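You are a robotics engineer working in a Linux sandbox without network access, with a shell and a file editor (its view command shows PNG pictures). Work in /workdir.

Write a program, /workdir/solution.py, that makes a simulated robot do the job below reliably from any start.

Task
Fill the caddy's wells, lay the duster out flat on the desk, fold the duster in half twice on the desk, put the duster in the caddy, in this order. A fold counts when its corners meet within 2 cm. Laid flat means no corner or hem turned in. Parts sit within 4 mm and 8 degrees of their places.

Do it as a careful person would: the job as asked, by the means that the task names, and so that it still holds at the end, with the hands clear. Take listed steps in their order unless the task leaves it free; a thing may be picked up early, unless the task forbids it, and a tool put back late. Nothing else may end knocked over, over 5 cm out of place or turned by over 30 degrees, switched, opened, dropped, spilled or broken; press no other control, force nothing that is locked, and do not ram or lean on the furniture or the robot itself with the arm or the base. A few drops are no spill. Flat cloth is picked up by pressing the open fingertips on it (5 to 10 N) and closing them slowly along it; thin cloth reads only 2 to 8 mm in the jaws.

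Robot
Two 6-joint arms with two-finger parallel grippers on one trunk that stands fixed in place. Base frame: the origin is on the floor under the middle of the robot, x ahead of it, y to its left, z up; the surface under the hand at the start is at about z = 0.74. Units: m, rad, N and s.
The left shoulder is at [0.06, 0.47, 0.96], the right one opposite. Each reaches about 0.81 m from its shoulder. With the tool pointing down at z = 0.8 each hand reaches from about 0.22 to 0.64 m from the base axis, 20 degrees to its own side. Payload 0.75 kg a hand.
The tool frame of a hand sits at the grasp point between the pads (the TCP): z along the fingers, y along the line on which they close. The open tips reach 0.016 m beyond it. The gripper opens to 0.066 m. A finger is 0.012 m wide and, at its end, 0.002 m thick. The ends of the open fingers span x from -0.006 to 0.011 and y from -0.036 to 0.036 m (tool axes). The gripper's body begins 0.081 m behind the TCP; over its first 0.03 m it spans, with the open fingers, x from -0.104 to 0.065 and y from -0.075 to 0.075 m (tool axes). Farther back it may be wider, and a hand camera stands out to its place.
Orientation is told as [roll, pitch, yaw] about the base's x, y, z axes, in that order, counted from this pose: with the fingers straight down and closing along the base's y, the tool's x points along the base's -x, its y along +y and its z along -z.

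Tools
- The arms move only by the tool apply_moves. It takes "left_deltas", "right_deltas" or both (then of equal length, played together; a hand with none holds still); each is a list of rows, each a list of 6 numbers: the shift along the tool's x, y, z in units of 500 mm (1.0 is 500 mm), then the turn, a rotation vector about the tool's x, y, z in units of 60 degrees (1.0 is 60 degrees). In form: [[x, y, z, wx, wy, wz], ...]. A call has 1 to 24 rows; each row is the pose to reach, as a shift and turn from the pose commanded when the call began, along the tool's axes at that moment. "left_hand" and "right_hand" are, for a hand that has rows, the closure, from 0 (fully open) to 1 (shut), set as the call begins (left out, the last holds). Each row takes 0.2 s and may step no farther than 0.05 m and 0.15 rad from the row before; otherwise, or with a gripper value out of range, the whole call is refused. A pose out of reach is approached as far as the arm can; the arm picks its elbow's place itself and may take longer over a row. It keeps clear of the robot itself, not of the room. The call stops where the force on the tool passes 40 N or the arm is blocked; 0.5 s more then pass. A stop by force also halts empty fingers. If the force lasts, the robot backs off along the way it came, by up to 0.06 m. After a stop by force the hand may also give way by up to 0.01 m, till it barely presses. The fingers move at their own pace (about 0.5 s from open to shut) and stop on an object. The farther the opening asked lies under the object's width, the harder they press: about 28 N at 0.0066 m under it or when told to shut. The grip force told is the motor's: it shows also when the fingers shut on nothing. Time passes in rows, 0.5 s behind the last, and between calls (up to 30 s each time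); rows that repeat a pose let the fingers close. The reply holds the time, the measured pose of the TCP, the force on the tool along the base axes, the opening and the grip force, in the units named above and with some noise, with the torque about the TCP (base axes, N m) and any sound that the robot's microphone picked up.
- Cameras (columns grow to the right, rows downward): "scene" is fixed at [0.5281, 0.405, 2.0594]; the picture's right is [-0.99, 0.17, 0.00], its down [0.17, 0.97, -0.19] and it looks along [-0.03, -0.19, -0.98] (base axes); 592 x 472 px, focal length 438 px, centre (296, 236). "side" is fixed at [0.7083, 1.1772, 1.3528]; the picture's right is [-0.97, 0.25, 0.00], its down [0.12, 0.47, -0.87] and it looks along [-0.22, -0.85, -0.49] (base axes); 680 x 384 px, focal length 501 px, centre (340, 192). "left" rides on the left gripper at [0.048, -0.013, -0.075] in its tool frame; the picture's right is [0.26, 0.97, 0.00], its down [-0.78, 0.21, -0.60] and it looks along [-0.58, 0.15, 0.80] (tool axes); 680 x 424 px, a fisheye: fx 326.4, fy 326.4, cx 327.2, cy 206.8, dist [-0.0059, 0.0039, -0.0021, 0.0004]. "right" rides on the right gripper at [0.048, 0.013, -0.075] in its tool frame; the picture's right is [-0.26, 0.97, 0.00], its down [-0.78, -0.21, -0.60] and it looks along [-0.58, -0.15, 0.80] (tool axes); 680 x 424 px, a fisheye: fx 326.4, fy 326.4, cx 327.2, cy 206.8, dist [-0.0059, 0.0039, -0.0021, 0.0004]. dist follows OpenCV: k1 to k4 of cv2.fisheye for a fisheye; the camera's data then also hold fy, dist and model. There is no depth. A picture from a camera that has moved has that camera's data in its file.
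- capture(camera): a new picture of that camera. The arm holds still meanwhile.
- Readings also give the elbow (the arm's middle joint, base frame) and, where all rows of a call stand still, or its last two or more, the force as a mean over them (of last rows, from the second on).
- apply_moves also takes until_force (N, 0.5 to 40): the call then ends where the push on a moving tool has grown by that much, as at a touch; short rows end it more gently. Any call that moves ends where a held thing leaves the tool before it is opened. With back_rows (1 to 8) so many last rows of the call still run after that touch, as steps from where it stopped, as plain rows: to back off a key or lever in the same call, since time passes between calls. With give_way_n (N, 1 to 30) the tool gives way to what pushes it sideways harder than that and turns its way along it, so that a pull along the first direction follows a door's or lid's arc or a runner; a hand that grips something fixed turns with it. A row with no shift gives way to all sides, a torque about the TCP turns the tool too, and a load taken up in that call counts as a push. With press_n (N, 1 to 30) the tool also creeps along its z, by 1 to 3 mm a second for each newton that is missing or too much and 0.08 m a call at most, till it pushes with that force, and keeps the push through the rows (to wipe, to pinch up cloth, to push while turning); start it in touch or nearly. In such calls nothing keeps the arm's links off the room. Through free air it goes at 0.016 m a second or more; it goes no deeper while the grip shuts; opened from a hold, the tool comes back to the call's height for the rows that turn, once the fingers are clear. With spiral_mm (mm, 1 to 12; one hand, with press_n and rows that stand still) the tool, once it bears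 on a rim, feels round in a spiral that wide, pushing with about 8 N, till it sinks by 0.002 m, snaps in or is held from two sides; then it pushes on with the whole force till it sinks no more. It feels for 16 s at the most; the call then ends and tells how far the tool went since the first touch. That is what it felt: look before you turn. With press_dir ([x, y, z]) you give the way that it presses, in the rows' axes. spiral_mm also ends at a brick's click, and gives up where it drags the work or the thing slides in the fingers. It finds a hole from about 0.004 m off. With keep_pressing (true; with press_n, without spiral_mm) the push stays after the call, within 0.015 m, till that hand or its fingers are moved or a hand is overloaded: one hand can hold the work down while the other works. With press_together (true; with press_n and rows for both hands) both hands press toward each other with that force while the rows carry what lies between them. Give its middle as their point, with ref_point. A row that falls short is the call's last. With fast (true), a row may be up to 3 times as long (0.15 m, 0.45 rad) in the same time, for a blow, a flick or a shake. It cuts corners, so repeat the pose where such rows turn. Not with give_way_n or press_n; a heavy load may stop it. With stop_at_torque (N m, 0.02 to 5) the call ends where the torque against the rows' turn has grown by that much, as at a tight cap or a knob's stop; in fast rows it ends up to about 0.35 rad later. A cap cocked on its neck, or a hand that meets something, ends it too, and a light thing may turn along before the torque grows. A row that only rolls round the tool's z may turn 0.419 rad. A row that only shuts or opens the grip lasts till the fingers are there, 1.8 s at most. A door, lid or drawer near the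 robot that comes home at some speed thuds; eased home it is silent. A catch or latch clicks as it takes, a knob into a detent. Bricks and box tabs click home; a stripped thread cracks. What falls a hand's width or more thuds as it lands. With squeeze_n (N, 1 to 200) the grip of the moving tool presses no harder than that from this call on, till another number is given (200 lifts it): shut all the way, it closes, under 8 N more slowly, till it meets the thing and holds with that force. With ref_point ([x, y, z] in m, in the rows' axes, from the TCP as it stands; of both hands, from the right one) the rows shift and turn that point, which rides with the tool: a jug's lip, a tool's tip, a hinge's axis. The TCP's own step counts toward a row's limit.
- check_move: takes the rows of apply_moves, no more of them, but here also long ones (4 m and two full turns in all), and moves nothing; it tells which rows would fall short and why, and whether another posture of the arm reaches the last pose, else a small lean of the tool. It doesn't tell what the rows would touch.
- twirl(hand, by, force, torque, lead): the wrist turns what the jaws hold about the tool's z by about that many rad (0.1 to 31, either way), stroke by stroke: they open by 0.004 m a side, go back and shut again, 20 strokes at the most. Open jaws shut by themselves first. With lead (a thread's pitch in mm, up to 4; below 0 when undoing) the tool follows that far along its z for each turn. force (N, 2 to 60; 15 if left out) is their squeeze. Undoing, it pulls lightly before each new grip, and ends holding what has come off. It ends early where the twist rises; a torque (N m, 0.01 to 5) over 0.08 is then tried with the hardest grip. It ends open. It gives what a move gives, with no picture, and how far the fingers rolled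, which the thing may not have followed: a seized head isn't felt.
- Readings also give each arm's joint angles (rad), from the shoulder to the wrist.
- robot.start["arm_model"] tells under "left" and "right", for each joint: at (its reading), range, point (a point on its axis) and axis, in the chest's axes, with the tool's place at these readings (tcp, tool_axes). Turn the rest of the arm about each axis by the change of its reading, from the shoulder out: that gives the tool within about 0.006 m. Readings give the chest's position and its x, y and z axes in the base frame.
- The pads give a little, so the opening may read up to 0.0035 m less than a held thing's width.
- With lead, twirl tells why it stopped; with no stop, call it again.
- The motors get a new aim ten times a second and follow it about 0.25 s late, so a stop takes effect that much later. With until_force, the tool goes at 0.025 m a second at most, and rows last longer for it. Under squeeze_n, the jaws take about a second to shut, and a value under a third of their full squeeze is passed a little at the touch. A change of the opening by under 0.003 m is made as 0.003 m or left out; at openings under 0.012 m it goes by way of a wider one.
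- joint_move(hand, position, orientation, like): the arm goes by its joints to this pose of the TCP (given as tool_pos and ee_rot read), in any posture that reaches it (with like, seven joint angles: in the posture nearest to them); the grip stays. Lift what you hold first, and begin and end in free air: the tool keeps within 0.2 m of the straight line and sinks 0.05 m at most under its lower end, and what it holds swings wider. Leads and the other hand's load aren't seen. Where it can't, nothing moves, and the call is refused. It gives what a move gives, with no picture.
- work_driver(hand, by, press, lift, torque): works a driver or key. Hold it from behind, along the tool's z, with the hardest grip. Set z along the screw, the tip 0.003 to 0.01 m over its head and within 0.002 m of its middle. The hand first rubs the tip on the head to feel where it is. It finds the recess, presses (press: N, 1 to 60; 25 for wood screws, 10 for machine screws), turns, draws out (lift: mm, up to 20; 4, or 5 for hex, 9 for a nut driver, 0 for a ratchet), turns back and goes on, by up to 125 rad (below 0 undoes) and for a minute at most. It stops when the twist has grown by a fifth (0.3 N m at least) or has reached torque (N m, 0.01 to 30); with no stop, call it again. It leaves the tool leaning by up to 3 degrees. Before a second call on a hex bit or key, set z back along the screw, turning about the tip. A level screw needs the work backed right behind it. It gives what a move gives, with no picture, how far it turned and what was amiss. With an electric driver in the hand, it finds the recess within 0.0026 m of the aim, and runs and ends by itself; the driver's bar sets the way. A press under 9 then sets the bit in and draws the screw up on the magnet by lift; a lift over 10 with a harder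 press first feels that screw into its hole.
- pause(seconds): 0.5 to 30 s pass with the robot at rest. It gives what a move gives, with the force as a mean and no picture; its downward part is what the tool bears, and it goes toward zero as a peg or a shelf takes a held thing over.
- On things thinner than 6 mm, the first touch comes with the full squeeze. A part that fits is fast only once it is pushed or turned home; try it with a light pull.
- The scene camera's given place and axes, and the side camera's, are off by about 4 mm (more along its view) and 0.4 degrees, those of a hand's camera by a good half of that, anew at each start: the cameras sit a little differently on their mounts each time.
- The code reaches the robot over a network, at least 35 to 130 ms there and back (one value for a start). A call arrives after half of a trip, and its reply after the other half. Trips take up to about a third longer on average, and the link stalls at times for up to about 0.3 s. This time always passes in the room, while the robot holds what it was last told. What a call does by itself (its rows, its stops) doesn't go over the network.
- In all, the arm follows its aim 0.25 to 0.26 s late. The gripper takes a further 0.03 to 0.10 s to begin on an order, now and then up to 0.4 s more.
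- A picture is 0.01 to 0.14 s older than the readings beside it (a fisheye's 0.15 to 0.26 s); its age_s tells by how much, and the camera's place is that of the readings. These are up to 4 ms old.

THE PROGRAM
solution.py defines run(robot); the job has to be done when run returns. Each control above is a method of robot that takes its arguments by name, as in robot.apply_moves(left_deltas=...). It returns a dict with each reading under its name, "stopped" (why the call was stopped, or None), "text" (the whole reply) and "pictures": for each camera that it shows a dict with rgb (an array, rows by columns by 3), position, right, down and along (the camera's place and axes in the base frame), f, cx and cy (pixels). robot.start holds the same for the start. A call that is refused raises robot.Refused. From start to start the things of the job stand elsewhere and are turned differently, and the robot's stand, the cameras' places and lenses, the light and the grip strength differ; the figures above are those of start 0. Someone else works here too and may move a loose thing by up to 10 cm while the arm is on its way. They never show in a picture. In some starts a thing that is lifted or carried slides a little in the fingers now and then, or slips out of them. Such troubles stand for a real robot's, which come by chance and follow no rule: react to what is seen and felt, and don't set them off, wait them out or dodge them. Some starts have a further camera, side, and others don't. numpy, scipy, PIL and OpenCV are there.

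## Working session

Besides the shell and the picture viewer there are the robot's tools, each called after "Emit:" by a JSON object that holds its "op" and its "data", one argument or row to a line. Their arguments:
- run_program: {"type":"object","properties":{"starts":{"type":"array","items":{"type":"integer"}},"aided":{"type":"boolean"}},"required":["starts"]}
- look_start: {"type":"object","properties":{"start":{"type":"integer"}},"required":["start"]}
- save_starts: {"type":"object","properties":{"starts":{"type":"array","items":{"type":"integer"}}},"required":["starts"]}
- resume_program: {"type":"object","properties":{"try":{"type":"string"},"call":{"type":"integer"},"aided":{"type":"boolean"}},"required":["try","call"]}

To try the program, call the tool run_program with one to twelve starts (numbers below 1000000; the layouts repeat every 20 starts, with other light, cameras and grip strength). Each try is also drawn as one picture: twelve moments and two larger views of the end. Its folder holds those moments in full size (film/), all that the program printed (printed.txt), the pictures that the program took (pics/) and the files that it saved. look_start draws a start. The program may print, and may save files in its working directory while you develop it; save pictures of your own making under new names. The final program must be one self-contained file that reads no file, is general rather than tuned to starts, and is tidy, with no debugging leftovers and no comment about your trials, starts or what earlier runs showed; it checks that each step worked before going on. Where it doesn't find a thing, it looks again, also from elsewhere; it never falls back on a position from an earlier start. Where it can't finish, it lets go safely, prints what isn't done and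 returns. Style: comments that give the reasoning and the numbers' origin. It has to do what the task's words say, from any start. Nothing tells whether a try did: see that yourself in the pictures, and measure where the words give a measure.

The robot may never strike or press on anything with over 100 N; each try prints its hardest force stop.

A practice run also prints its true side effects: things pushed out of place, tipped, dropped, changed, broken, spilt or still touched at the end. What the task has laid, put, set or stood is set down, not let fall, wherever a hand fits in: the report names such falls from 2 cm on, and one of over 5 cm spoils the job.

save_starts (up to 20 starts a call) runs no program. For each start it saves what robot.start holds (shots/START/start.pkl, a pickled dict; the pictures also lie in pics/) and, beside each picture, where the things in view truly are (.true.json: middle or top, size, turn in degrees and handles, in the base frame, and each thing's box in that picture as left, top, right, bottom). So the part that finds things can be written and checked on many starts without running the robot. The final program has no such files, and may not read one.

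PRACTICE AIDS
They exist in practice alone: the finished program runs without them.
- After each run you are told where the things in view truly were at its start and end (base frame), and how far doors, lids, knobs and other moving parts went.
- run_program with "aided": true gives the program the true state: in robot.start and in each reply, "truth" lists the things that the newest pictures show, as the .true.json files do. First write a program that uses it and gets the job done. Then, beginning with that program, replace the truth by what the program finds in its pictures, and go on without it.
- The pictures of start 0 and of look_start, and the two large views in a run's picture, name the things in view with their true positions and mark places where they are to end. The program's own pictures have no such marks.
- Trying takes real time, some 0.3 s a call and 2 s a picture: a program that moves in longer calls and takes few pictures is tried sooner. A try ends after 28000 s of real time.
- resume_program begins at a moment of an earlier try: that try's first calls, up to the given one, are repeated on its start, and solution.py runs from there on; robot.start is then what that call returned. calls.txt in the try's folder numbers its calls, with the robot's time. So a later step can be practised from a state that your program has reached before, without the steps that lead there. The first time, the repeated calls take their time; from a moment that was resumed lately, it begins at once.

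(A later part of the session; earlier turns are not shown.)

Emit:
{"op": "run_program", "data": {
  "starts": [404,405,406,407,408,409,410,411,412,414,415,419],
  "aided": true
}}

```text
start 404: the program ran to its end; ended at 431 s after 357 calls; force stops 0; side effects: none; picture: runs/048_start404/film.png
truly, at the start (base frame, m): caddy middle [0.577, -0.357, 0.76], turned 35.0 degrees; polish bottle middle [0.339, -0.032, 0.797], turned -63.0 degrees; pot brush middle [0.287, -0.382, 0.776], turned 130.0 degrees; pumice block middle [0.275, -0.234, 0.775], turned 178.0 degrees; dry sponge middle [0.333, -0.173, 0.782], turned 18.0 degrees; duster middle [0.31, 0.287, 0.762], its own corners [[0.435, 0.266, 0.76], [0.379, 0.338, 0.745], [0.239, 0.25, 0.744], [0.328, 0.152, 0.743]], 28% lying open; desk top [0.499, 0.09, 0.74], turned 90.0 degrees; caddy top [0.596, -0.385, 0.745], turned 35.0 degrees
truly, at the end (base frame, m): caddy middle [0.567, -0.359, 0.76], turned 36.0 degrees; polish bottle middle [0.429, -0.33, 0.802], turned -125.0 degrees; pot brush middle [0.485, -0.291, 0.781], turned 154.0 degrees; pumice block middle [0.54, -0.252, 0.78], turned -145.0 degrees; dry sponge middle [0.588, -0.217, 0.787], turned 36.0 degrees; duster middle [0.591, -0.38, 0.758], its own corners [[0.594, -0.282, 0.748], [0.605, -0.279, 0.748], [0.603, -0.267, 0.758], [0.593, -0.274, 0.769]], 27% lying open; desk top [0.499, 0.09, 0.74], turned 90.0 degrees; caddy top [0.587, -0.387, 0.745], turned 36.0 degrees
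144   158s FILL pum0/3 pot0/3 dry8/6 pol0/3
219   252s FLAT [caddy(-60,0,70) s (-3,2,1)] |0.28 drag 4 |0.51 far 3/3 O |0.97 slide |1.00 a0.992
245   287s F1 (5,2) (-7,9) 8/3
279   332s F2 max 14 (1,3) (5,-2) (-5,-7) (-1,6) slide (5,3) (-7,8) G257:6/5u G262:11/11u 6
357   430s END (-10,-2,0) max 17 (-6,5) (5,5) (6,-7) (-5,-3) G283:14/13u <14> slide <15> slide <16> L0.80 max 16 (2,1) (5,-3) (-5,-7) (-2,9) 10 max 17 (3,7) (6,-4) (-5,-8) (-4,4) STOW True True (7,2) top 40 G323:17/13u [caddy(54,1,-68) s (7,0,0)]

start 405: the program ran to its end; ended at 1001 s after 738 calls; force stops 0; side effects: none; picture: runs/048_start405/film.png
truly, at the start (base frame, m): caddy middle [0.555, -0.155, 0.76], turned -30.0 degrees; polish bottle middle [0.334, -0.279, 0.797], turned -120.0 degrees; pot brush middle [0.303, -0.385, 0.776], turned 178.0 degrees; pumice block middle [0.307, -0.193, 0.775], turned 146.0 degrees; dry sponge middle [0.317, -0.042, 0.782], turned -48.0 degrees; duster middle [0.468, 0.329, 0.763], its own corners [[0.596, 0.333, 0.762], [0.526, 0.395, 0.743], [0.396, 0.288, 0.744], [0.515, 0.205, 0.743]], 28% lying open; desk top [0.549, 0.14, 0.74], turned 90.0 degrees; caddy top [0.538, -0.184, 0.745], turned -30.0 degrees
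truly, at the end (base frame, m): caddy middle [0.556, -0.16, 0.76], turned -31.0 degrees; polish bottle middle [0.528, -0.023, 0.802], turned -73.0 degrees; pot brush middle [0.587, -0.058, 0.781], turned -131.0 degrees; pumice block middle [0.645, -0.093, 0.78], turned 149.0 degrees; dry sponge middle [0.696, -0.123, 0.787], turned -31.0 degrees; duster middle [0.437, 0.221, 0.747], its own corners [[0.361, 0.067, 0.75], [0.378, 0.055, 0.743], [0.356, 0.371, 0.743], [0.356, 0.377, 0.759]], 52% lying open; desk top [0.549, 0.14, 0.74], turned 90.0 degrees; caddy top [0.539, -0.189, 0.745], turned -31.0 degrees
206   220s FILL [caddy(0,-180,-49) s (4,-3,0)] pum8/3 pot8/7 dry8/6 pol17/7
250   289s FLAT |0.28 drag 4 |0.53 far 4/2 O slide |1.00 a0.995
280   329s F1 (13,13) (-10,13) 4/6
314   376s F2 max 18 (-9,8) (4,-5) (0,-6) (5,2) slide (13,13) (-10,13) G292:18/18u G297:16/16u 7
318   380s EXC Trouble("the duster's corners don't meet") [] G318:18/52uX
660   909s FLAT TOSS 2 GIVEUP@331 [0.0] |0.27 drag 3 |0.29 drag 10 |0.28 TOSS MISS@373 26 |0.28 drag 4 |0.29 drag 7 |0.29 TOSS 4 |0.39 drag 5 |0.38 drag 5 |0.48 drag 3 |0.50 drag 5 |0.49 TOSS 7 |0.46 drag 4 |0.44 drag 3 |0.47 TOSS 9 |0.36 drag 5 |0.39 drag 4 |0.65 far 9/3 O |0.84 drag 2 |0.88 slide |1.00a0.995 drag 3 slide |1.00a0.999 near 3/2 I slide |1.00 a1.004
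689   948s F1 (0,6) (-16,14) 2/3
706   972s EXC Trouble("the duster's corners don't meet") [] slide (0,6) (-17,12) G701:6/0u G706:21/21uX
Not done: spreading, folding and stowing the duster (the duster's corners don't meet).
738  1001s END (1,-5,0) max 323 (3,-154) (4,-160) (-12,150) (4,163) [caddy(4,175,49) s (-1,4,0)]

start 406: the program ran to its end; ended at 1065 s after 746 calls; force stops 1, the hardest at 40 N; side effects: polishing cloth on the floor; picture: runs/048_start406/film.png
truly, at the start (base frame, m): caddy middle [0.623, -0.329, 0.76], turned -35.0 degrees; polish bottle middle [0.379, -0.306, 0.797], turned -153.0 degrees; pot brush middle [0.301, -0.269, 0.776], turned 94.0 degrees; pumice block middle [0.357, -0.467, 0.775], turned 30.0 degrees; dry sponge middle [0.331, -0.196, 0.782], turned -90.0 degrees; duster middle [0.492, 0.225, 0.76], its own corners [[0.621, 0.19, 0.761], [0.573, 0.285, 0.743], [0.414, 0.207, 0.743], [0.49, 0.087, 0.746]], 29% lying open; desk top [0.599, -0.01, 0.74], turned 90.0 degrees; caddy top [0.604, -0.357, 0.745], turned -35.0 degrees
truly, at the end (base frame, m): caddy middle [0.625, -0.339, 0.76], turned -36.0 degrees; polish bottle middle [0.609, -0.199, 0.802], turned 179.0 degrees; pot brush middle [0.665, -0.24, 0.781], turned 90.0 degrees; pumice block middle [0.718, -0.28, 0.78], turned 143.0 degrees; dry sponge middle [0.767, -0.316, 0.787], turned -36.0 degrees; duster middle [0.173, -0.175, 0.027], its own corners [[0.341, -0.072, 0.003], [0.179, -0.117, 0.072], [-0.029, -0.247, 0.044], [0.249, -0.288, 0.007]], 54% lying open; desk top [0.599, -0.01, 0.74], turned 90.0 degrees; caddy top [0.605, -0.367, 0.745], turned -36.0 degrees
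182   197s FILL [caddy(-60,-100,-29) s (0,-4,-1)] pum8/5 pot8/4 dry17/5 pol0/3
226   266s FLAT |0.29 drag 2 |0.69 far 3/3 O slide |1.00 a1.013
253   303s F1 (9,11) (-8,11) 4/6
287   350s F2 max 14 (-7,5) (2,-6) (0,1) (4,0) slide (9,11) (-8,10) G265:14/13u G270:13/13u 4
331   419s EXC Trouble("the duster doesn't lie neatly in the tray") [] G291:14/14u <14> swivel <15> slide <15> L0.80 max 15 (-6,4) (3,-7) (1,0) (2,3) 9 max 22 (-7,7) (7,-10) (0,-2) (1,5) STOW True True (-12,-10) top 42 G331:22/22uX
  [call 715 stopped: in row 24 (right hand): the force on the tool passed its limit]
724  1043s FLAT TOSS blind@339 MISS@339 42 |0.27 TOSS blind@346 1 GIVEUP@352 [0.7] |0.26 TOSS 5 |0.31 drag 2 |0.34 drag 4 |0.39 drag 4 |0.39 drag 3 |0.41 TOSS 5 GIVEUP@436 [0.0] |0.40 drag 4 |0.45 drag 3 |0.45 drag 4 |0.45 TOSS 4 |0.38 drag 4 |0.39 drag 2 |0.45 drag 5 |0.45 drag 3 |0.45 TOSS 4 GIVEUP@557 [0.0] |0.45 drag 5 |0.45 drag 3 |0.45 TOSS 5 |0.30 far 4/7 O |0.41 far blind@632 MISS@632 39/39 O |0.41 far blind@639 3/7 O |0.49 near 4/2 I |0.77 near 5/2 O |0.83 near 4/3 GIVEUP@716 [2.8, 2.8] I
724  1043s EXC Trouble("the duster isn't to be seen") []
Not done: spreading, folding and stowing the duster (the duster isn't to be seen).
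746  1065s END (2,-10,0) max 409 (188,-28) (23,-60) (-221,-36) (10,124) [caddy(60,94,28) s (-4,10,1)]

start 407: the program ran to its end; ended at 469 s after 371 calls; force stops 0; side effects: none; picture: runs/048_start407/film.png
truly, at the start (base frame, m): caddy middle [0.7, -0.236, 0.76], turned -171.0 degrees; polish bottle middle [0.352, -0.349, 0.797], turned 154.0 degrees; pot brush middle [0.491, -0.209, 0.776], turned -137.0 degrees; pumice block middle [0.343, -0.041, 0.775], turned -57.0 degrees; dry sponge middle [0.355, -0.125, 0.782], turned -11.0 degrees; duster middle [0.419, 0.338, 0.762], its own corners [[0.54, 0.277, 0.744], [0.508, 0.386, 0.743], [0.37, 0.342, 0.743], [0.405, 0.212, 0.745]], 31% lying open; desk top [0.599, 0.09, 0.74], turned 90.0 degrees; caddy top [0.695, -0.202, 0.745], turned -171.0 degrees
truly, at the end (base frame, m): caddy middle [0.7, -0.243, 0.76], turned -172.0 degrees; polish bottle middle [0.808, -0.332, 0.802], turned -153.0 degrees; pot brush middle [0.742, -0.342, 0.781], turned -111.0 degrees; pumice block middle [0.675, -0.351, 0.78], turned 9.0 degrees; dry sponge middle [0.618, -0.358, 0.787], turned 8.0 degrees; duster middle [0.681, -0.208, 0.758], its own corners [[0.631, -0.299, 0.748], [0.623, -0.295, 0.753], [0.613, -0.295, 0.758], [0.628, -0.294, 0.777]], 26% lying open; desk top [0.599, 0.09, 0.74], turned 90.0 degrees; caddy top [0.695, -0.209, 0.745], turned -172.0 degrees
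169   193s FILL [caddy(-40,-79,-49) s (1,0,1)] pum0/4 pot0/3 dry0/3 pol8/4
237   286s FLAT [caddy(-160,-39,-9) s (0,0,0)] |0.31 drag 2 |0.71 far 4/4 O slide |1.00 a1.008
263   323s F1 (7,3) (-2,8) 3/6
297   371s F2 max 17 (-6,3) (1,-2) (2,-9) (3,8) slide (7,3) (-2,9) G275:8/8u G280:9/9u 4
371   468s END (0,-7,-1) max 18 (4,7) (0,-1) (-8,-7) (4,1) G301:17/19u <17> swivel <18> slide <20> L0.80 max 20 (-5,0) (1,-3) (4,-8) (0,11) 10 max 18 (-4,6) (0,-1) (2,-10) (1,5) STOW True True (14,-3) top 42 G339:18/18u [caddy(201,117,62) s (0,2,0)]

start 408: the program ran to its end; ended at 557 s after 446 calls; force stops 0; side effects: none; picture: runs/048_start408/film.png
truly, at the start (base frame, m): caddy middle [0.628, -0.114, 0.76], turned -116.0 degrees; polish bottle middle [0.386, -0.049, 0.797], turned -27.0 degrees; pot brush middle [0.375, -0.268, 0.776], turned 142.0 degrees; pumice block middle [0.296, -0.44, 0.775], turned 1.0 degrees; dry sponge middle [0.396, 0.055, 0.782], turned -177.0 degrees; duster middle [0.442, 0.238, 0.763], its own corners [[0.567, 0.236, 0.756], [0.503, 0.311, 0.744], [0.328, 0.196, 0.744], [0.485, 0.112, 0.743]], 29% lying open; desk top [0.599, 0.09, 0.74], turned 90.0 degrees; caddy top [0.598, -0.099, 0.745], turned -116.0 degrees
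truly, at the end (base frame, m): caddy middle [0.629, -0.122, 0.76], turned -116.0 degrees; polish bottle middle [0.763, -0.083, 0.802], turned 42.0 degrees; pot brush middle [0.733, -0.144, 0.781], turned -125.0 degrees; pumice block middle [0.704, -0.204, 0.78], turned 63.0 degrees; dry sponge middle [0.677, -0.256, 0.787], turned -117.0 degrees; duster middle [0.593, -0.124, 0.758], its own corners [[0.628, -0.222, 0.753], [0.633, -0.22, 0.748], [0.635, -0.218, 0.771], [0.625, -0.229, 0.763]], 27% lying open; desk top [0.599, 0.09, 0.74], turned 90.0 degrees; caddy top [0.598, -0.107, 0.745], turned -116.0 degrees
192   212s FILL [caddy(-20,-60,-99) s (0,-1,0)] pum0/5 pot0/5 pol8/4 dry17/4
300   368s FLAT [caddy(-120,-160,-20) s (1,0,0)] |0.29 drag 4 |0.53 far 3/3 O |0.97 near 3/3 I |0.89 near 3/6 O |1.00 a0.998
327   405s F1 (5,3) (-3,7) 2/2
361   453s F2 max 15 (-3,1) (0,-2) (-1,-7) (5,7) slide (5,3) (-3,8) G339:6/6u G344:9/7u 5
446   557s END (1,-7,0) max 15 (4,0) (-2,-1) (-8,3) (6,-1) G365:15/12u <15> swivel <16> slide <16> L0.80 max 16 (-2,0) (1,-3) (0,-6) (1,9) 9 max 15 (-1,3) (2,-1) (1,-9) (-2,6) STOW True True (18,3) top 47 G403:15/15u [caddy(140,216,119) s (0,7,0)]

start 409: the program ran to its end; ended at 532 s after 429 calls; force stops 0; side effects: none; picture: runs/048_start409/film.png
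truly, at the start (base frame, m): caddy middle [0.653, -0.269, 0.76], turned 165.0 degrees; polish bottle middle [0.432, -0.348, 0.797], turned 115.0 degrees; pot brush middle [0.434, -0.488, 0.776], turned 166.0 degrees; pumice block middle [0.382, -0.275, 0.775], turned 69.0 degrees; dry sponge middle [0.385, -0.127, 0.782], turned 84.0 degrees; duster middle [0.479, 0.211, 0.762], its own corners [[0.598, 0.245, 0.757], [0.526, 0.289, 0.743], [0.4, 0.142, 0.744], [0.565, 0.116, 0.743]], 29% lying open; desk top [0.649, 0.04, 0.74], turned 90.0 degrees; caddy top [0.662, -0.236, 0.745], turned 165.0 degrees
truly, at the end (base frame, m): caddy middle [0.655, -0.273, 0.76], turned 166.0 degrees; polish bottle middle [0.724, -0.396, 0.802], turned -141.0 degrees; pot brush middle [0.658, -0.379, 0.781], turned -134.0 degrees; pumice block middle [0.593, -0.363, 0.78], turned 167.0 degrees; dry sponge middle [0.536, -0.351, 0.787], turned 166.0 degrees; duster middle [0.656, -0.242, 0.759], its own corners [[0.574, -0.298, 0.748], [0.565, -0.288, 0.751], [0.552, -0.29, 0.756], [0.564, -0.3, 0.775]], 27% lying open; desk top [0.649, 0.04, 0.74], turned 90.0 degrees; caddy top [0.664, -0.24, 0.745], turned 166.0 degrees
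206   231s FILL [caddy(0,0,-29) s (0,0,0)] pum0/3 pot0/5 dry0/4 pol8/0 NOT@150 (199,107,-5) tilt 0 pol8/3 NOT@176 (197,106,-5) tilt 0 pol8/4
296   356s FLAT [caddy(-140,-60,-20) s (-3,-1,0)] |0.29 drag 3 |0.46 near 4/10 O |1.00a1.000 near 4/5 O |0.98a1.009 slide |1.00 a1.007
323   393s F1 (6,6) (-2,6) 7/4
357   439s F2 max 12 (-2,5) (3,-1) (-2,-7) (2,3) slide (6,6) (-2,7) G335:8/9u G340:7/6u 4
429   532s END (2,-4,1) max 23 (8,8) (4,-5) (-9,-9) (-2,6) G361:12/12u <12> swivel <13> slide <15> L0.80 max 15 (-2,4) (3,-1) (0,-9) (-1,6) 12 max 24 (-1,11) (6,0) (1,-12) (-6,1) STOW True True (7,5) top 43 G399:24/16u [caddy(136,56,49) s (-1,2,0)]

start 410: the program ran to its end; ended at 847 s after 634 calls; force stops 0; side effects: none; picture: runs/048_start410/film.png
truly, at the start (base frame, m): caddy middle [0.685, -0.235, 0.76], turned 29.0 degrees; polish bottle middle [0.318, -0.151, 0.797], turned -74.0 degrees; pot brush middle [0.325, -0.366, 0.776], turned 106.0 degrees; pumice block middle [0.411, -0.056, 0.775], turned 177.0 degrees; dry sponge middle [0.372, -0.283, 0.782], turned 176.0 degrees; duster middle [0.414, 0.287, 0.763], its own corners [[0.535, 0.32, 0.763], [0.455, 0.366, 0.743], [0.34, 0.235, 0.744], [0.484, 0.172, 0.743]], 27% lying open; desk top [0.599, 0.09, 0.74], turned 90.0 degrees; caddy top [0.701, -0.265, 0.745], turned 29.0 degrees
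truly, at the end (base frame, m): caddy middle [0.685, -0.239, 0.76], turned 29.0 degrees; polish bottle middle [0.551, -0.194, 0.802], turned -133.0 degrees; pot brush middle [0.61, -0.162, 0.781], turned -25.0 degrees; pumice block middle [0.668, -0.13, 0.78], turned 29.0 degrees; dry sponge middle [0.722, -0.101, 0.787], turned 30.0 degrees; duster middle [0.714, -0.258, 0.758], its own corners [[0.741, -0.162, 0.748], [0.742, -0.153, 0.75], [0.746, -0.151, 0.761], [0.735, -0.162, 0.775]], 27% lying open; desk top [0.599, 0.09, 0.74], turned 90.0 degrees; caddy top [0.701, -0.268, 0.745], turned 29.0 degrees
205   223s FILL [caddy(-40,-19,49) s (-2,0,0)] pum0/7 pot0/0 NOT@114 (-133,115,-4) tilt 0 pot0/4 dry8/5 pol0/5
297   349s FLAT [caddy(-160,-39,20) s (2,1,0)] |0.27 drag 3 |0.53 far 4/2 O |0.97 near 4/4 I slide |0.99 a1.004
323   386s F1 (5,7) (-9,14) 2/2
357   432s F2 max 16 (-7,5) (-2,-2) (1,-8) (7,5) slide (5,7) (-9,13) G335:9/8u G340:16/16u 4
399   502s EXC Trouble("the duster doesn't lie neatly in the tray") [] G361:16/15u <16> slide <17> slide <17> L0.80 max 17 (-7,3) (-2,-3) (2,-9) (7,8) 11 max 23 (-6,9) (-3,0) (2,-13) (7,4) STOW True True (19,0) top 45 G399:23/22uX
496   662s FLAT TOSS 7 |0.26 drag 3 |0.26 drag 8 |0.29 TOSS 8 |0.42 drag 3 |0.47 near 3/3 I |1.00 a1.006
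524   700s F1 (-5,2) (-11,11) 2/3
559   746s F2 max 16 (2,2) (-4,-2) (-4,-7) (5,6) slide (-5,2) (-11,11) G536:5/0u G541:16/15u 5
634   847s END (0,-4,0) max 16 (-1,5) (2,-4) (6,-5) (-7,4) G563:16/17u <16> slide <20> slide <21> L0.80 max 21 (3,0) (-3,-5) (-3,-8) (3,12) 9 max 16 (4,2) (-3,-3) (-4,-7) (3,8) STOW True True (16,2) top 46 G602:16/17u [caddy(198,58,-69) s (-1,1,0)]

start 411: the program ran to its end; ended at 489 s after 383 calls; force stops 0; side effects: none; picture: runs/048_start411/film.png
truly, at the start (base frame, m): caddy middle [0.577, -0.308, 0.76], turned 28.0 degrees; polish bottle middle [0.288, -0.269, 0.797], turned 147.0 degrees; pot brush middle [0.414, -0.58, 0.776], turned -7.0 degrees; pumice block middle [0.355, -0.372, 0.775], turned -104.0 degrees; dry sponge middle [0.304, -0.118, 0.782], turned 93.0 degrees; duster middle [0.437, 0.124, 0.766], its own corners [[0.548, 0.073, 0.743], [0.5, 0.184, 0.743], [0.372, 0.111, 0.743], [0.437, -0.011, 0.751]], 23% lying open; desk top [0.549, -0.06, 0.74], turned 90.0 degrees; caddy top [0.593, -0.339, 0.745], turned 28.0 degrees
truly, at the end (base frame, m): caddy middle [0.578, -0.308, 0.76], turned 28.0 degrees; polish bottle middle [0.446, -0.259, 0.802], turned 137.0 degrees; pot brush middle [0.507, -0.228, 0.781], turned 23.0 degrees; pumice block middle [0.567, -0.197, 0.78], turned 27.0 degrees; dry sponge middle [0.618, -0.17, 0.787], turned 26.0 degrees; duster middle [0.586, -0.341, 0.759], its own corners [[0.558, -0.437, 0.748], [0.54, -0.433, 0.753], [0.539, -0.442, 0.76], [0.545, -0.44, 0.776]], 27% lying open; desk top [0.549, -0.06, 0.74], turned 90.0 degrees; caddy top [0.594, -0.338, 0.745], turned 28.0 degrees
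157   180s FILL pum0/5 pot0/3 dry17/6 pol0/4
246   303s FLAT [caddy(-20,-60,-80) s (0,-2,0)] |0.23 drag 3 |0.64 drag 6 |0.87 slide |1.00a1.006 near 3/3 I |1.00 a1.015
274   341s F1 (7,9) (-9,13) 4/3
307   387s F2 max 13 (-6,7) (3,-2) (-3,-6) (6,1) slide (7,8) (-9,12) G286:11/11u G291:15/15u 6
383   489s END (1,0,0) max 20 (11,7) (-1,-7) (-8,-1) (-2,1) G311:13/10u <13> swivel <13> slide <13> L0.80 max 13 (-4,7) (5,-3) (-2,-5) (2,1) 11 max 19 (-6,11) (7,-3) (0,-7) (-2,-1) STOW True True (-9,1) top 42 G349:19/10u [caddy(20,57,80) s (-1,-1,0)]

start 412: the program ran to its end; ended at 1118 s after 785 calls; force stops 0; side effects: none; picture: runs/048_start412/film.png
truly, at the start (base frame, m): caddy middle [0.704, -0.207, 0.76], turned -154.0 degrees; polish bottle middle [0.303, -0.29, 0.797], turned -107.0 degrees; pot brush middle [0.466, -0.448, 0.776], turned 98.0 degrees; pumice block middle [0.367, -0.2, 0.775], turned -166.0 degrees; dry sponge middle [0.431, 0.031, 0.782], turned 63.0 degrees; duster middle [0.408, 0.23, 0.764], its own corners [[0.529, 0.264, 0.753], [0.445, 0.318, 0.743], [0.32, 0.174, 0.744], [0.491, 0.125, 0.743]], 27% lying open; desk top [0.599, 0.09, 0.74], turned 90.0 degrees; caddy top [0.689, -0.176, 0.745], turned -154.0 degrees
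truly, at the end (base frame, m): caddy middle [0.707, -0.216, 0.76], turned -157.0 degrees; polish bottle middle [0.835, -0.275, 0.802], turned -38.0 degrees; pot brush middle [0.771, -0.301, 0.781], turned -173.0 degrees; pumice block middle [0.71, -0.326, 0.78], turned -157.0 degrees; dry sponge middle [0.656, -0.352, 0.787], turned 23.0 degrees; duster middle [0.422, 0.284, 0.754], its own corners [[0.354, 0.366, 0.749], [0.352, 0.362, 0.744], [0.366, 0.358, 0.765], [0.359, 0.376, 0.758]], 27% lying open; desk top [0.599, 0.09, 0.74], turned 90.0 degrees; caddy top [0.694, -0.185, 0.745], turned -157.0 degrees
206   234s FILL [caddy(-79,-19,-60) s (0,1,0)] pum0/3 pot0/4 dry17/5 pol8/3 NOT@171 (329,129,-5) tilt 0 pol8/5
273   327s FLAT [caddy(-120,-119,-20) s (-1,-2,0)] |0.27 drag 3 |0.63 far 3/4 O slide |1.00 a1.009
300   366s F1 (7,5) (1,9) 4/4
334   414s F2 max 21 (-8,5) (-1,-1) (6,-10) (4,6) slide (7,5) (1,9) G312:9/9u G317:9/8u 4
338   420s EXC Trouble("the duster's corners don't meet") [] G338:21/20uX
664   970s FLAT TOSS 4 GIVEUP@352 [0.0] |0.27 drag 3 |0.28 drag 8 |0.28 TOSS 9 |0.32 drag 4 |0.46 drag 3 |0.46 near 3/8 O |0.50 far MISS@450 38/39 O |0.50 TOSS 7 |0.36 drag 3 |0.50 far 4/3 O |0.63 drag 3 |0.64 drag 3 |0.63 TOSS 4 |0.29 near 4/5 O |0.58 drag 5 |0.60 drag 3 |0.61 TOSS 2 GIVEUP@596 [0.6] |0.60 drag 5 |0.90 slide |0.92 drag 3 slide |1.00a1.015 near 3/3 I |1.00 a1.019
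692  1009s F1 (3,3) (-10,10) 3/3
727  1058s F2 max 19 (-6,4) (-4,0) (1,-11) (8,7) slide (3,4) (-10,10) G704:5/5u G709:14/14u 7
731  1064s EXC Trouble("the duster's corners don't meet") [] G731:19/infuX
Not done: spreading, folding and stowing the duster (the duster's corners don't meet).
785  1118s END (3,-9,-2) max 19 (-6,4) (-4,0) (1,-11) (8,7) [caddy(197,139,80) s s (-4,9,3)]

start 414: the program ran to its end; ended at 479 s after 413 calls; force stops 0; side effects: none; picture: runs/048_start414/film.png
truly, at the start (base frame, m): caddy middle [0.583, -0.068, 0.76], turned -129.0 degrees; polish bottle middle [0.316, -0.163, 0.797], turned -113.0 degrees; pot brush middle [0.443, -0.306, 0.776], turned -15.0 degrees; pumice block middle [0.295, -0.258, 0.775], turned 180.0 degrees; dry sponge middle [0.323, 0.055, 0.782], turned -166.0 degrees; duster middle [0.455, 0.308, 0.762], its own corners [[0.571, 0.35, 0.763], [0.491, 0.399, 0.743], [0.388, 0.233, 0.744], [0.54, 0.206, 0.743]], 29% lying open; desk top [0.599, 0.14, 0.74], turned 90.0 degrees; caddy top [0.557, -0.047, 0.745], turned -129.0 degrees
truly, at the end (base frame, m): caddy middle [0.586, -0.066, 0.76], turned -128.0 degrees; polish bottle middle [0.726, -0.055, 0.802], turned -83.0 degrees; pot brush middle [0.684, -0.109, 0.781], turned 84.0 degrees; pumice block middle [0.642, -0.16, 0.78], turned -128.0 degrees; dry sponge middle [0.608, -0.207, 0.787], turned -128.0 degrees; duster middle [0.548, -0.055, 0.759], its own corners [[0.555, -0.157, 0.754], [0.557, -0.157, 0.748], [0.563, -0.159, 0.77], [0.552, -0.167, 0.76]], 27% lying open; desk top [0.599, 0.14, 0.74], turned 90.0 degrees; caddy top [0.559, -0.046, 0.745], turned -128.0 degrees
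182   188s FILL [caddy(-20,-20,-80) s (2,0,0)] pum0/4 pot0/4 dry0/3 pol0/5
272   303s FLAT [caddy(-60,-240,-29) s (1,1,0)] |0.29 drag 3 |0.58 near 4/6 O |0.99a0.993 near 4/4 I |1.00 a1.004
299   339s F1 (2,-1) (-6,6) 5/2
333   384s F2 max 16 (-1,-1) (0,-1) (-2,-7) (2,9) slide (2,-1) (-6,6) G311:2/0u G316:8/8u 5
413   478s END (3,2,0) max 14 (2,-2) (0,-3) (-8,4) (6,2) G337:16/16u <16> swivel <17> slide <18> L0.80 max 18 (0,-2) (1,-2) (-2,-6) (2,11) 9 max 13 (1,3) (3,2) (0,-9) (-4,4) STOW True True (15,-3) top 44 G373:13/14u [caddy(82,260,111) s (-1,-2,-1)]

start 415: the program ran to its end; ended at 525 s after 414 calls; force stops 0; side effects: none; picture: runs/048_start415/film.png
truly, at the start (base frame, m): caddy middle [0.571, -0.321, 0.76], turned 1.0 degrees; polish bottle middle [0.288, -0.06, 0.797], turned 57.0 degrees; pot brush middle [0.345, -0.2, 0.776], turned 46.0 degrees; pumice block middle [0.352, -0.412, 0.775], turned 18.0 degrees; dry sponge middle [0.559, 0.001, 0.782], turned 141.0 degrees; duster middle [0.452, 0.218, 0.762], its own corners [[0.579, 0.204, 0.76], [0.52, 0.274, 0.744], [0.384, 0.181, 0.744], [0.477, 0.087, 0.743]], 28% lying open; desk top [0.599, 0.09, 0.74], turned 90.0 degrees; caddy top [0.572, -0.355, 0.745], turned 1.0 degrees
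truly, at the end (base frame, m): caddy middle [0.575, -0.323, 0.76], turned 1.0 degrees; polish bottle middle [0.479, -0.221, 0.802], turned 42.0 degrees; pot brush middle [0.546, -0.22, 0.781], turned 5.0 degrees; pumice block middle [0.613, -0.22, 0.78], turned 1.0 degrees; dry sponge middle [0.672, -0.217, 0.787], turned 2.0 degrees; duster middle [0.579, -0.351, 0.758], its own corners [[0.639, -0.274, 0.748], [0.656, -0.282, 0.749], [0.658, -0.272, 0.756], [0.647, -0.267, 0.768]], 27% lying open; desk top [0.599, 0.09, 0.74], turned 90.0 degrees; caddy top [0.576, -0.357, 0.745], turned 1.0 degrees
210   241s FILL [caddy(0,0,40) s (-3,0,0)] pum0/5 pot0/4 pol0/4 dry>desk34/1 dry17/7
282   340s FLAT [caddy(-59,0,60) s (0,1,0)] |0.28 drag 3 |0.47 far 3/3 O slide |1.00 a1.007
307   376s F1 (12,8) (-8,13) 4/3
340   428s F2 max 16 (-5,9) (4,-3) (-1,-6) (1,1) slide (12,9) (-7,13) G319:15/14u G324:15/15u 6
414   525s END (4,-2,0) max 19 (-11,-2) (4,9) (8,0) (-2,-7) G344:16/15u <16> slide <16> L0.80 max 16 (-7,8) (5,-3) (0,-6) (1,1) 11 max 20 (-1,11) (8,-5) (-1,-8) (-7,2) STOW True True (4,6) top 42 G374:20/18u [caddy(55,1,-99) s (-2,0,0)]

start 419: the program ran to its end; ended at 532 s after 411 calls; force stops 0; side effects: none; picture: runs/048_start419/film.png
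truly, at the start (base frame, m): caddy middle [0.616, -0.162, 0.76], turned 74.0 degrees; polish bottle middle [0.39, -0.23, 0.797], turned 67.0 degrees; pot brush middle [0.333, -0.325, 0.776], turned 139.0 degrees; pumice block middle [0.393, -0.128, 0.775], turned -153.0 degrees; dry sponge middle [0.371, 0.053, 0.782], turned -152.0 degrees; duster middle [0.403, 0.393, 0.763], its own corners [[0.518, 0.438, 0.761], [0.44, 0.477, 0.744], [0.332, 0.328, 0.744], [0.486, 0.291, 0.743]], 27% lying open; desk top [0.599, 0.19, 0.74], turned 90.0 degrees; caddy top [0.649, -0.172, 0.745], turned 74.0 degrees
truly, at the end (base frame, m): caddy middle [0.615, -0.164, 0.76], turned 74.0 degrees; polish bottle middle [0.488, -0.227, 0.802], turned 75.0 degrees; pot brush middle [0.509, -0.161, 0.781], turned 168.0 degrees; pumice block middle [0.526, -0.097, 0.78], turned 75.0 degrees; dry sponge middle [0.543, -0.042, 0.787], turned 74.0 degrees; duster middle [0.657, -0.153, 0.758], its own corners [[0.611, -0.057, 0.754], [0.598, -0.064, 0.748], [0.609, -0.066, 0.77], [0.61, -0.055, 0.763]], 26% lying open; desk top [0.599, 0.19, 0.74], turned 90.0 degrees; caddy top [0.647, -0.173, 0.745], turned 74.0 degrees
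182   210s FILL [caddy(-20,-19,9) s (-1,0,0)] pum0/4 pot0/4 dry17/7 pol0/5
284   362s FLAT [caddy(-140,-100,9) s (-2,-2,1)] |0.27 drag 3 |0.62 far 3/2 O |0.89 near 8/4 O |0.99a0.985 near 3/4 I |0.99 a0.996
311   399s F1 (11,8) (-13,13) 2/2
344   446s F2 max 19 (-9,5) (2,-3) (-2,-7) (10,5) slide (11,9) (-14,14) G323:14/13u G328:20/19u 6
411   532s END (-1,-2,0) max 15 (-9,3) (4,-3) (3,-5) (2,6) G348:19/17u <19> slide <18> L0.80 max 18 (-9,4) (2,-4) (-1,-7) (9,7) 11 max 16 (-8,6) (4,-4) (1,-6) (3,5) STOW True True (23,-5) top 50 G380:16/14u [caddy(155,117,-18) s (0,1,0)]
```

```bash
cd /workdir; cat src/75_duster.py; sed -n '/def give_up/,$p' src/70_pinch.py; python3 dev/t_calls.py 048_start406 700 725 | cut -c1-170
```

```text
# ---------------------------------------------------------------------------------------------
# Spreading the duster
# ---------------------------------------------------------------------------------------------
def sides_of(corners):
    return norm(np.roll(corners, -1, 0) - corners)


class Spreader(Pincher):
    def __init__(self, robot):
        super().__init__(robot)
        self.pulled = []                    # the tips that were pulled, so as to try others next
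        self.missed = []                    # where the hands have just failed to lift it
        self.areas = []                     # what the duster covered before each move
        self.drags = 0                      # how many moves in a row have only pulled at a tip
        self.slid = False                   # whether the last move only slid it
        self.turn_over = False              # whether the next lay is to turn it over

    def see_duster(self, layers=1):
        for _ in range(3):
            self.cloth = Outline(self.overview(), DESK_Z + layers * LAYER)
            if self.cloth.found:
                return
        raise Trouble("the duster isn't to be seen")

    def rectangle_seen(self, most_short=0.02):
        """The duster's corners, from near right on anticlockwise, if its outline has four clean ones."""
        corners, short = self.cloth.quadrangle()
        if corners is None or short.max() > most_short:
            return None
        return np.roll(corners, -np.argmin(corners.sum(1)), 0)

    def lies_flat(self, slack):
        """A flat duster shows its whole area and sides to within 1.5 % and 9 mm, and blur takes
        11 mm off its corners. A hem or a corner that is turned in takes off more."""
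        corners = self.rectangle_seen(0.012)
        return (corners is not None and self.cloth.area > (0.985 - 0.004 * slack) * DUSTER_SIDE ** 2
                and np.abs(sides_of(corners) - DUSTER_SIDE).max() < 0.009 + 0.0017 * slack)

    def slide(self, goal, layers):
        """Draw the duster's middle toward a goal with a fingertip, as far as a hand can. Tells
        whether one could.

        Cloth clings to cloth more than to the desk, so all layers come along. A pull in line with
        the middle doesn't turn it. If the finger slips, it goes again and bears down harder.
        """
        for deeper in (0, 0.003, 0.006):
            start, points = self.cloth.middle, self.cloth.points
            spot = points[np.argmax(unit(points - start) @ (goal - start))] - 0.035 * unit(goal - start)
            arms = sorted(self.body.arms, key=lambda arm: norm(spot + (goal - start) / 2 - arm.shoulder[:2]))
            for part, arm in itertools.product((1, 0.7, 0.4), arms):
                by, yaw, low = part * (goal - start), heading(spot - arm.shoulder[:2]), layers * 0.002 - 0.0035 - deeper
                keys = [[*spot, 0.06, yaw], [*spot, low, yaw], [*(spot + by), low, yaw],
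                        [*(spot + by - 0.015 * unit(by)), 0.06, yaw]]    # or the bent arm flicks the top layer on
                ways = self.cloth_ways({arm: keys}, {arm: hand_at(np.r_[keys[0], 0, 0])}, 0.01)
                if ways and clearance(hand_points(0), ways[arm], self.obstacles()) > 0.008:
                    break
            else:
                return deeper > 0
            self.body.grip({arm: 0})
            self.travel(arm, ways[arm][0])
            self.body.follow(ways)
            self.see_duster(layers)
            if (self.cloth.middle - start) @ by > 0.5 * by @ by:
                break
        return True

    def hems(self):
        """(doubt, tip, next tip) for the stretches of the outline that may be a hem from corner to corner."""
        found = []
        for a, b in itertools.permutations(self.cloth.tips, 2):
            outward, inward = self.cloth.bulge(a, b)
            length = norm(b.xy - a.xy)
            if 0.22 < length < DUSTER_SIDE + 0.02 and outward < 0.035:
                again = sum(norm(tip.xy - before) < 0.04 for tip in (a, b) for before in self.missed)
                found.append((a.flaw + b.flaw + max(0.3 - length, 0) / 0.05 + (outward + inward) / 0.025
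                              + 0.7 * again, a, b))
        return found

    def plan_lift(self, most_doubt):
        """(Pinches at the two ends of a hem, the hem's length between them, whether it is on the
        duster's far side), or None."""
        best = (np.inf, None)
        for doubt, *tips in self.hems():
            right, left = sorted(tips, key=lambda tip: tip.xy[1])
            if doubt < most_doubt and left.xy[1] - right.xy[1] > 0.1:
                across = left_of(unit(tips[1].xy - tips[0].xy))
                plans = [self.plan_corner(arm, tip, other, across)
                         for arm, tip, other in ((self.right, right, left), (self.left, left, right))]
                cost = doubt + 0.5 * (plans[0][0] + plans[1][0])
                if cost < best[0]:
                    # The blurred tips lie about 3 mm inside the true corners.
                    held = [pinch.inner for _, pinch in plans]
                    insets = (held[0] - right.xy - held[1] + left.xy) @ unit(left.xy - right.xy)
                    best = cost, ([pinch for _, pinch in plans], DUSTER_SIDE - insets - 0.006, across[0] < 0)
        return best[1]

    def lift_and_lay(self, pinches, span, is_far):
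        """Hang the duster up by a hem, and draw it out as it comes down on the desk.

        A hem that was turned in keeps a curl. If the curl is toward the desk it rolls under again,
        so when a lay has failed the next one turns the duster over. If the hands hold such a hem
        (it reads as two layers) they lay it at the far side, and the other one comes in reach.
        """
        if not self.take(*pinches):
            self.missed += [pinch.mark for pinch in pinches]
            return
        arms, self.missed = self.body.arms, []
        doubled = max(arm.width for arm in arms) > 0.0046
        outward = doubled or is_far != self.turn_over
        turned = outward != is_far
        self.turn_over = not (outward or turned)

        def keys(*marks):
            return {arm: [[x, self.flat_y + arm.side * span / 2, height, -arm.side * np.pi / 2] for x, height in marks]
                    for arm in arms}

        # When turned over, the pinched flap rolls in unless the cloth is taut and is wiped outward.
        way, start = (1, 0.25) if outward else (-1, 0.66)
        end = 0.585 if outward else 0.32 if turned else self.near_x + 2 * INSET
        lift = keys((0.46, 0.3), (start + 0.08 * way, 0.34), (start, 0.32))
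        for arm in arms:
            lift[arm].insert(0, key_of(arm.pose) + [0, 0, 0.08, 0, 0, 0])
        if self.lead(lift, 0.035, rest=3) and self.lead(keys(
                (start + 0.06 * way, 0.265), (start + 0.21 * way, 0.12), (end - 0.04 * way, 0.035), (end, 0.01)), 0.03):
            self.let_go(arms, (0.028 * way, 0), 0.005) if turned else self.let_go(arms, (0.015 * way, 0))
        else:
            self.give_up(arms)

    def pull_corner(self, height):
        """Pull a tip away from the heap, which draws a hem straight. Lifted high by its top layer
        alone, the duster falls out of its folds. The best place to pull it to is where the right
        hand can take it. Tells whether a hand could reach a tip."""
        goals = np.array([[self.near_x + 0.07, self.flat_y - 0.15], [0.42, 0.5], [0.62, 0.3]])
        options, high = [], height > 0.1
        for tip, (k, goal) in itertools.product(self.cloth.tips, enumerate(goals)):
            pull = min((goal - tip.xy) @ unit(tip.xy - self.cloth.middle), 0.25)
            again = sum(norm(tip.xy - before) < 0.03 for before in self.pulled)
            if pull > 0.03 or high:
                options.append((0.6 * tip.flaw - 8 * pull + (k > 0) + 0.7 * again, tip, goal))
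        for _, tip, goal in sorted(options, key=lambda option: option[0]):
            ridges = [(20 * depth, Pinch.ridge(tip.xy + depth * tip.inward, toward(heading(tip.inward) + angle),
                                               tip.xy + 0.008 * tip.inward))
                      for depth in (0.045, 0.075) for angle in np.arange(4) * np.pi / 4]
            _, pinch = min((self.plan_pinch(arm, ridges) if high else self.plan_corner(arm, tip)
                            for arm in self.body.arms if norm(goal - arm.shoulder[:2]) < 0.68),
                           key=lambda plan: plan[0])
            if pinch:
                self.pulled.append(tip.xy)
                if self.take(pinch):
                    x, y, _, yaw = key_of(pinch.arm.pose)[:4]
                    start = goal + 0.28 * unit([0.47, self.flat_y + 0.05] - goal) if high else np.array([x, y])
                    start -= max(norm(start - pinch.arm.shoulder[:2]) - 0.7, 0) * np.array([0, -pinch.arm.side])
                    end = yaw + wrap(heading(start - goal) - heading(tip.inward))
                    if self.lead({pinch.arm: [[x, y, min(height, 0.34), yaw], [*start, height, yaw],
                                              [*goal, 0.03, end], [*goal, 0.008, end]]}):
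                        self.let_go([pinch.arm], 0.015 * unit(goal - start))
                    else:
                        self.give_up([pinch.arm])
                return True
        return False

    def shake_out(self):
        self.areas.clear()
        self.turn_over, self.drags = False, 0
        if not (self.pull_corner(0.4) or self.slide(np.array([0.47, self.flat_y + 0.05]), 1)):
            raise Trouble("no hand can take hold of the duster")

    def spread_more(self):
        """Make one move toward a flat duster."""
        share, short = self.cloth.area / DUSTER_SIDE ** 2, self.near_x - self.cloth.points[:, 0].min()
        if self.lies_on_caddy():
            return self.shake_out()
        if share > 0.78 and short > 0.025 and not self.slid:
            self.slid = self.slide(self.cloth.middle + [short + 0.008, 0], 1)
            if self.slid:
                return
        self.slid = False
        self.areas.append(share)
        if len(self.areas) > 2 and share < min(self.areas[-3] + 0.04, 0.7):
            return self.shake_out()
        plan = self.plan_lift(4.2 + 0.4 * len(self.pulled))
        self.drags = 0 if plan else self.drags + 1
        if plan:
            self.lift_and_lay(*plan)
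        elif self.drags > 4 or not self.pull_corner(0.035):
            self.shake_out()

    def spread(self, plan):
        """Lay the duster out flat, so that the next step can be planned; gives that plan. The
        more often it has come close, the less is asked of it."""
        near_misses = 0
        self.pulled, self.missed, self.areas = [], [], []
        for _ in range(40):
            self.see_duster()
            if not self.lies_on_caddy() and self.make_room():
                continue
            if self.lies_flat(min(near_misses, 4)):
                steps = plan(self.rectangle_seen())
                if steps:
                    return steps
                if not self.slid and self.slide(np.array([self.near_x + 0.008 + DUSTER_SIDE / 2, self.flat_y]), 1):
                    self.slid = True
                    continue
            near_misses += self.lies_flat(7)
            self.spread_more()
        raise Trouble("the duster won't lie flat")

    def give_up(self, arms):
        """Bring down what is still held, clear of the caddy, and let it go."""
        holders = [arm for arm in arms if self.holding([arm])]
        for arm in arms:
            if arm not in holders:
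                self.let_go([arm])
                self.park(arm)
        keys = {arm: key_of(arm.pose)[:4] for arm in holders}
        if any(key[2] > 0.03 or key[1] < self.flat_y - 0.2 for key in keys.values()):
            middle = np.mean([key[1] for key in keys.values()])
            for arm, (x, y, height, yaw) in keys.items():
                high = max(height, 0.3 * (y < self.flat_y - 0.2))
                y_end = self.flat_y + (y - middle if len(holders) > 1 else 0.1 * arm.side)
                keys[arm] = [[x, y, high, yaw], [0.53, y_end, high, yaw], [0.38, y_end, 0.012, yaw]]
            self.lead(keys)
        if holders:
            self.let_go(holders)


700 capture {'camera': 'scene'} 
701 apply_m {'right_deltas': 1, 'right_hand': 0.41, 'left_deltas': 1, 'left_hand': 0.41} l [128, 232, 1078] f[-2, 2, -3] w39.3 g0 r [130, -232, 1085] f[0, -1, 0] w39.3 g0
702 joint_m {'hand': 'right'} l [128, 232, 1078] f[-2, 3, -2] w39.3 g0 r [314, 7, 930] f[-6, -12, -2] w39.3 g0 
703 apply_m {'right_deltas': 5} l [128, 232, 1078] f[-1, 1, -2] w39.3 g0 r [316, 10, 824] f[2, 2, 4] w39.3 g0 
704 capture {'camera': 'right'} 
705 joint_m {'hand': 'left'} l [318, 253, 928] f[0, -1, 6] w39.3 g0 r [316, 9, 822] f[1, 2, 4] w39.3 g0 
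706 apply_m {'left_deltas': 5} l [314, 248, 825] f[2, 0, 5] w39.3 g0 r [316, 9, 822] f[1, 1, 4] w39.3 g0 
707 capture {'camera': 'left'} 
708 apply_m {'right_deltas': 3, 'left_deltas': 3} l [317, 235, 778] f[-7, 7, 5] w39.3 g0 r [326, 28, 780] f[-6, -10, 3] w39.3 g0 
709 apply_m {'right_deltas': 2, 'left_deltas': 2} l [322, 236, 779] f[0, 0, -7] w39.3 g0 r [329, 28, 784] f[8, 15, -5] w39.3 g0 
710 apply_m {'right_deltas': 5, 'left_deltas': 5} l [321, 234, 760] f[1, -2, 5] w39.3 g0 r [326, 29, 762] f[1, 2, 5] w39.3 g1 
711 apply_m {'right_deltas': 2, 'left_deltas': 2} l [321, 234, 758] f[0, 0, 11] w39.3 g0 r [328, 30, 759] f[-4, -7, 12] w39.3 g0 
712 apply_m {'squeeze_n': 60, 'right_deltas': 3, 'right_hand': 1.0, 'left_deltas': 3, 'left_hand': 1.0} l [321, 231, 758] f[2, -4, 11] w3.2 g33 r [328, 34, 761] f[-3, -5,
713 apply_m {'left_deltas': 24, 'right_deltas': 24} l [635, 223, 1078] f[-20, -5, -8] w2.8 g33 r [619, 12, 1067] f[-19, -3, -5] w3.7 g32 
714 apply_m {'left_deltas': 3, 'right_deltas': 3} l [637, 223, 1078] f[-21, -5, -7] w2.8 g33 r [620, 12, 1068] f[-19, -2, -4] w3.7 g33 
715 apply_m {'left_deltas': 24, 'right_deltas': 24} l [353, 228, 782] f[-7, -1, 0] w2.8 g33 r [333, 25, 789] f[-8, -8, 0] w2.8 g32 stopped in row 24 (right hand): the for
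716 apply_m {'left_deltas': 1, 'left_hand': 0.56, 'right_deltas': 1, 'right_hand': 0.56} l [355, 234, 783] f[-5, 4, 3] w28.8 g0 r [338, 21, 789] f[1, 1, 2] w28.8 g0 
717 apply_m {'left_deltas': 5, 'right_deltas': 5} l [362, 240, 876] f[1, 4, -8] w28.8 g0 r [346, 17, 886] f[0, -3, -6] w28.8 g0 
718 apply_m {'left_deltas': 4} l [362, 236, 1002] f[0, -1, -6] w28.8 g0 r [347, 23, 916] f[2, 3, 4] w28.8 g0 
719 joint_m {'hand': 'left'} l [130, 233, 1079] f[3, -8, 3] w28.8 g0 r [346, 22, 913] f[-1, -2, 2] w28.8 g0 
720 apply_m {'right_deltas': 4} l [130, 233, 1078] f[3, -9, 3] w28.8 g0 r [341, 13, 1011] f[-10, -16, -7] w28.8 g0 
721 joint_m {'hand': 'right'} l [129, 233, 1078] f[3, -8, 2] w28.8 g0 r [130, -232, 1084] f[3, 8, 6] w28.8 g0 
722 capture {'camera': 'scene'} 
723 capture {'camera': 'scene'} 
724 capture {'camera': 'scene'} 
725 capture {'camera': 'scene'} 
```

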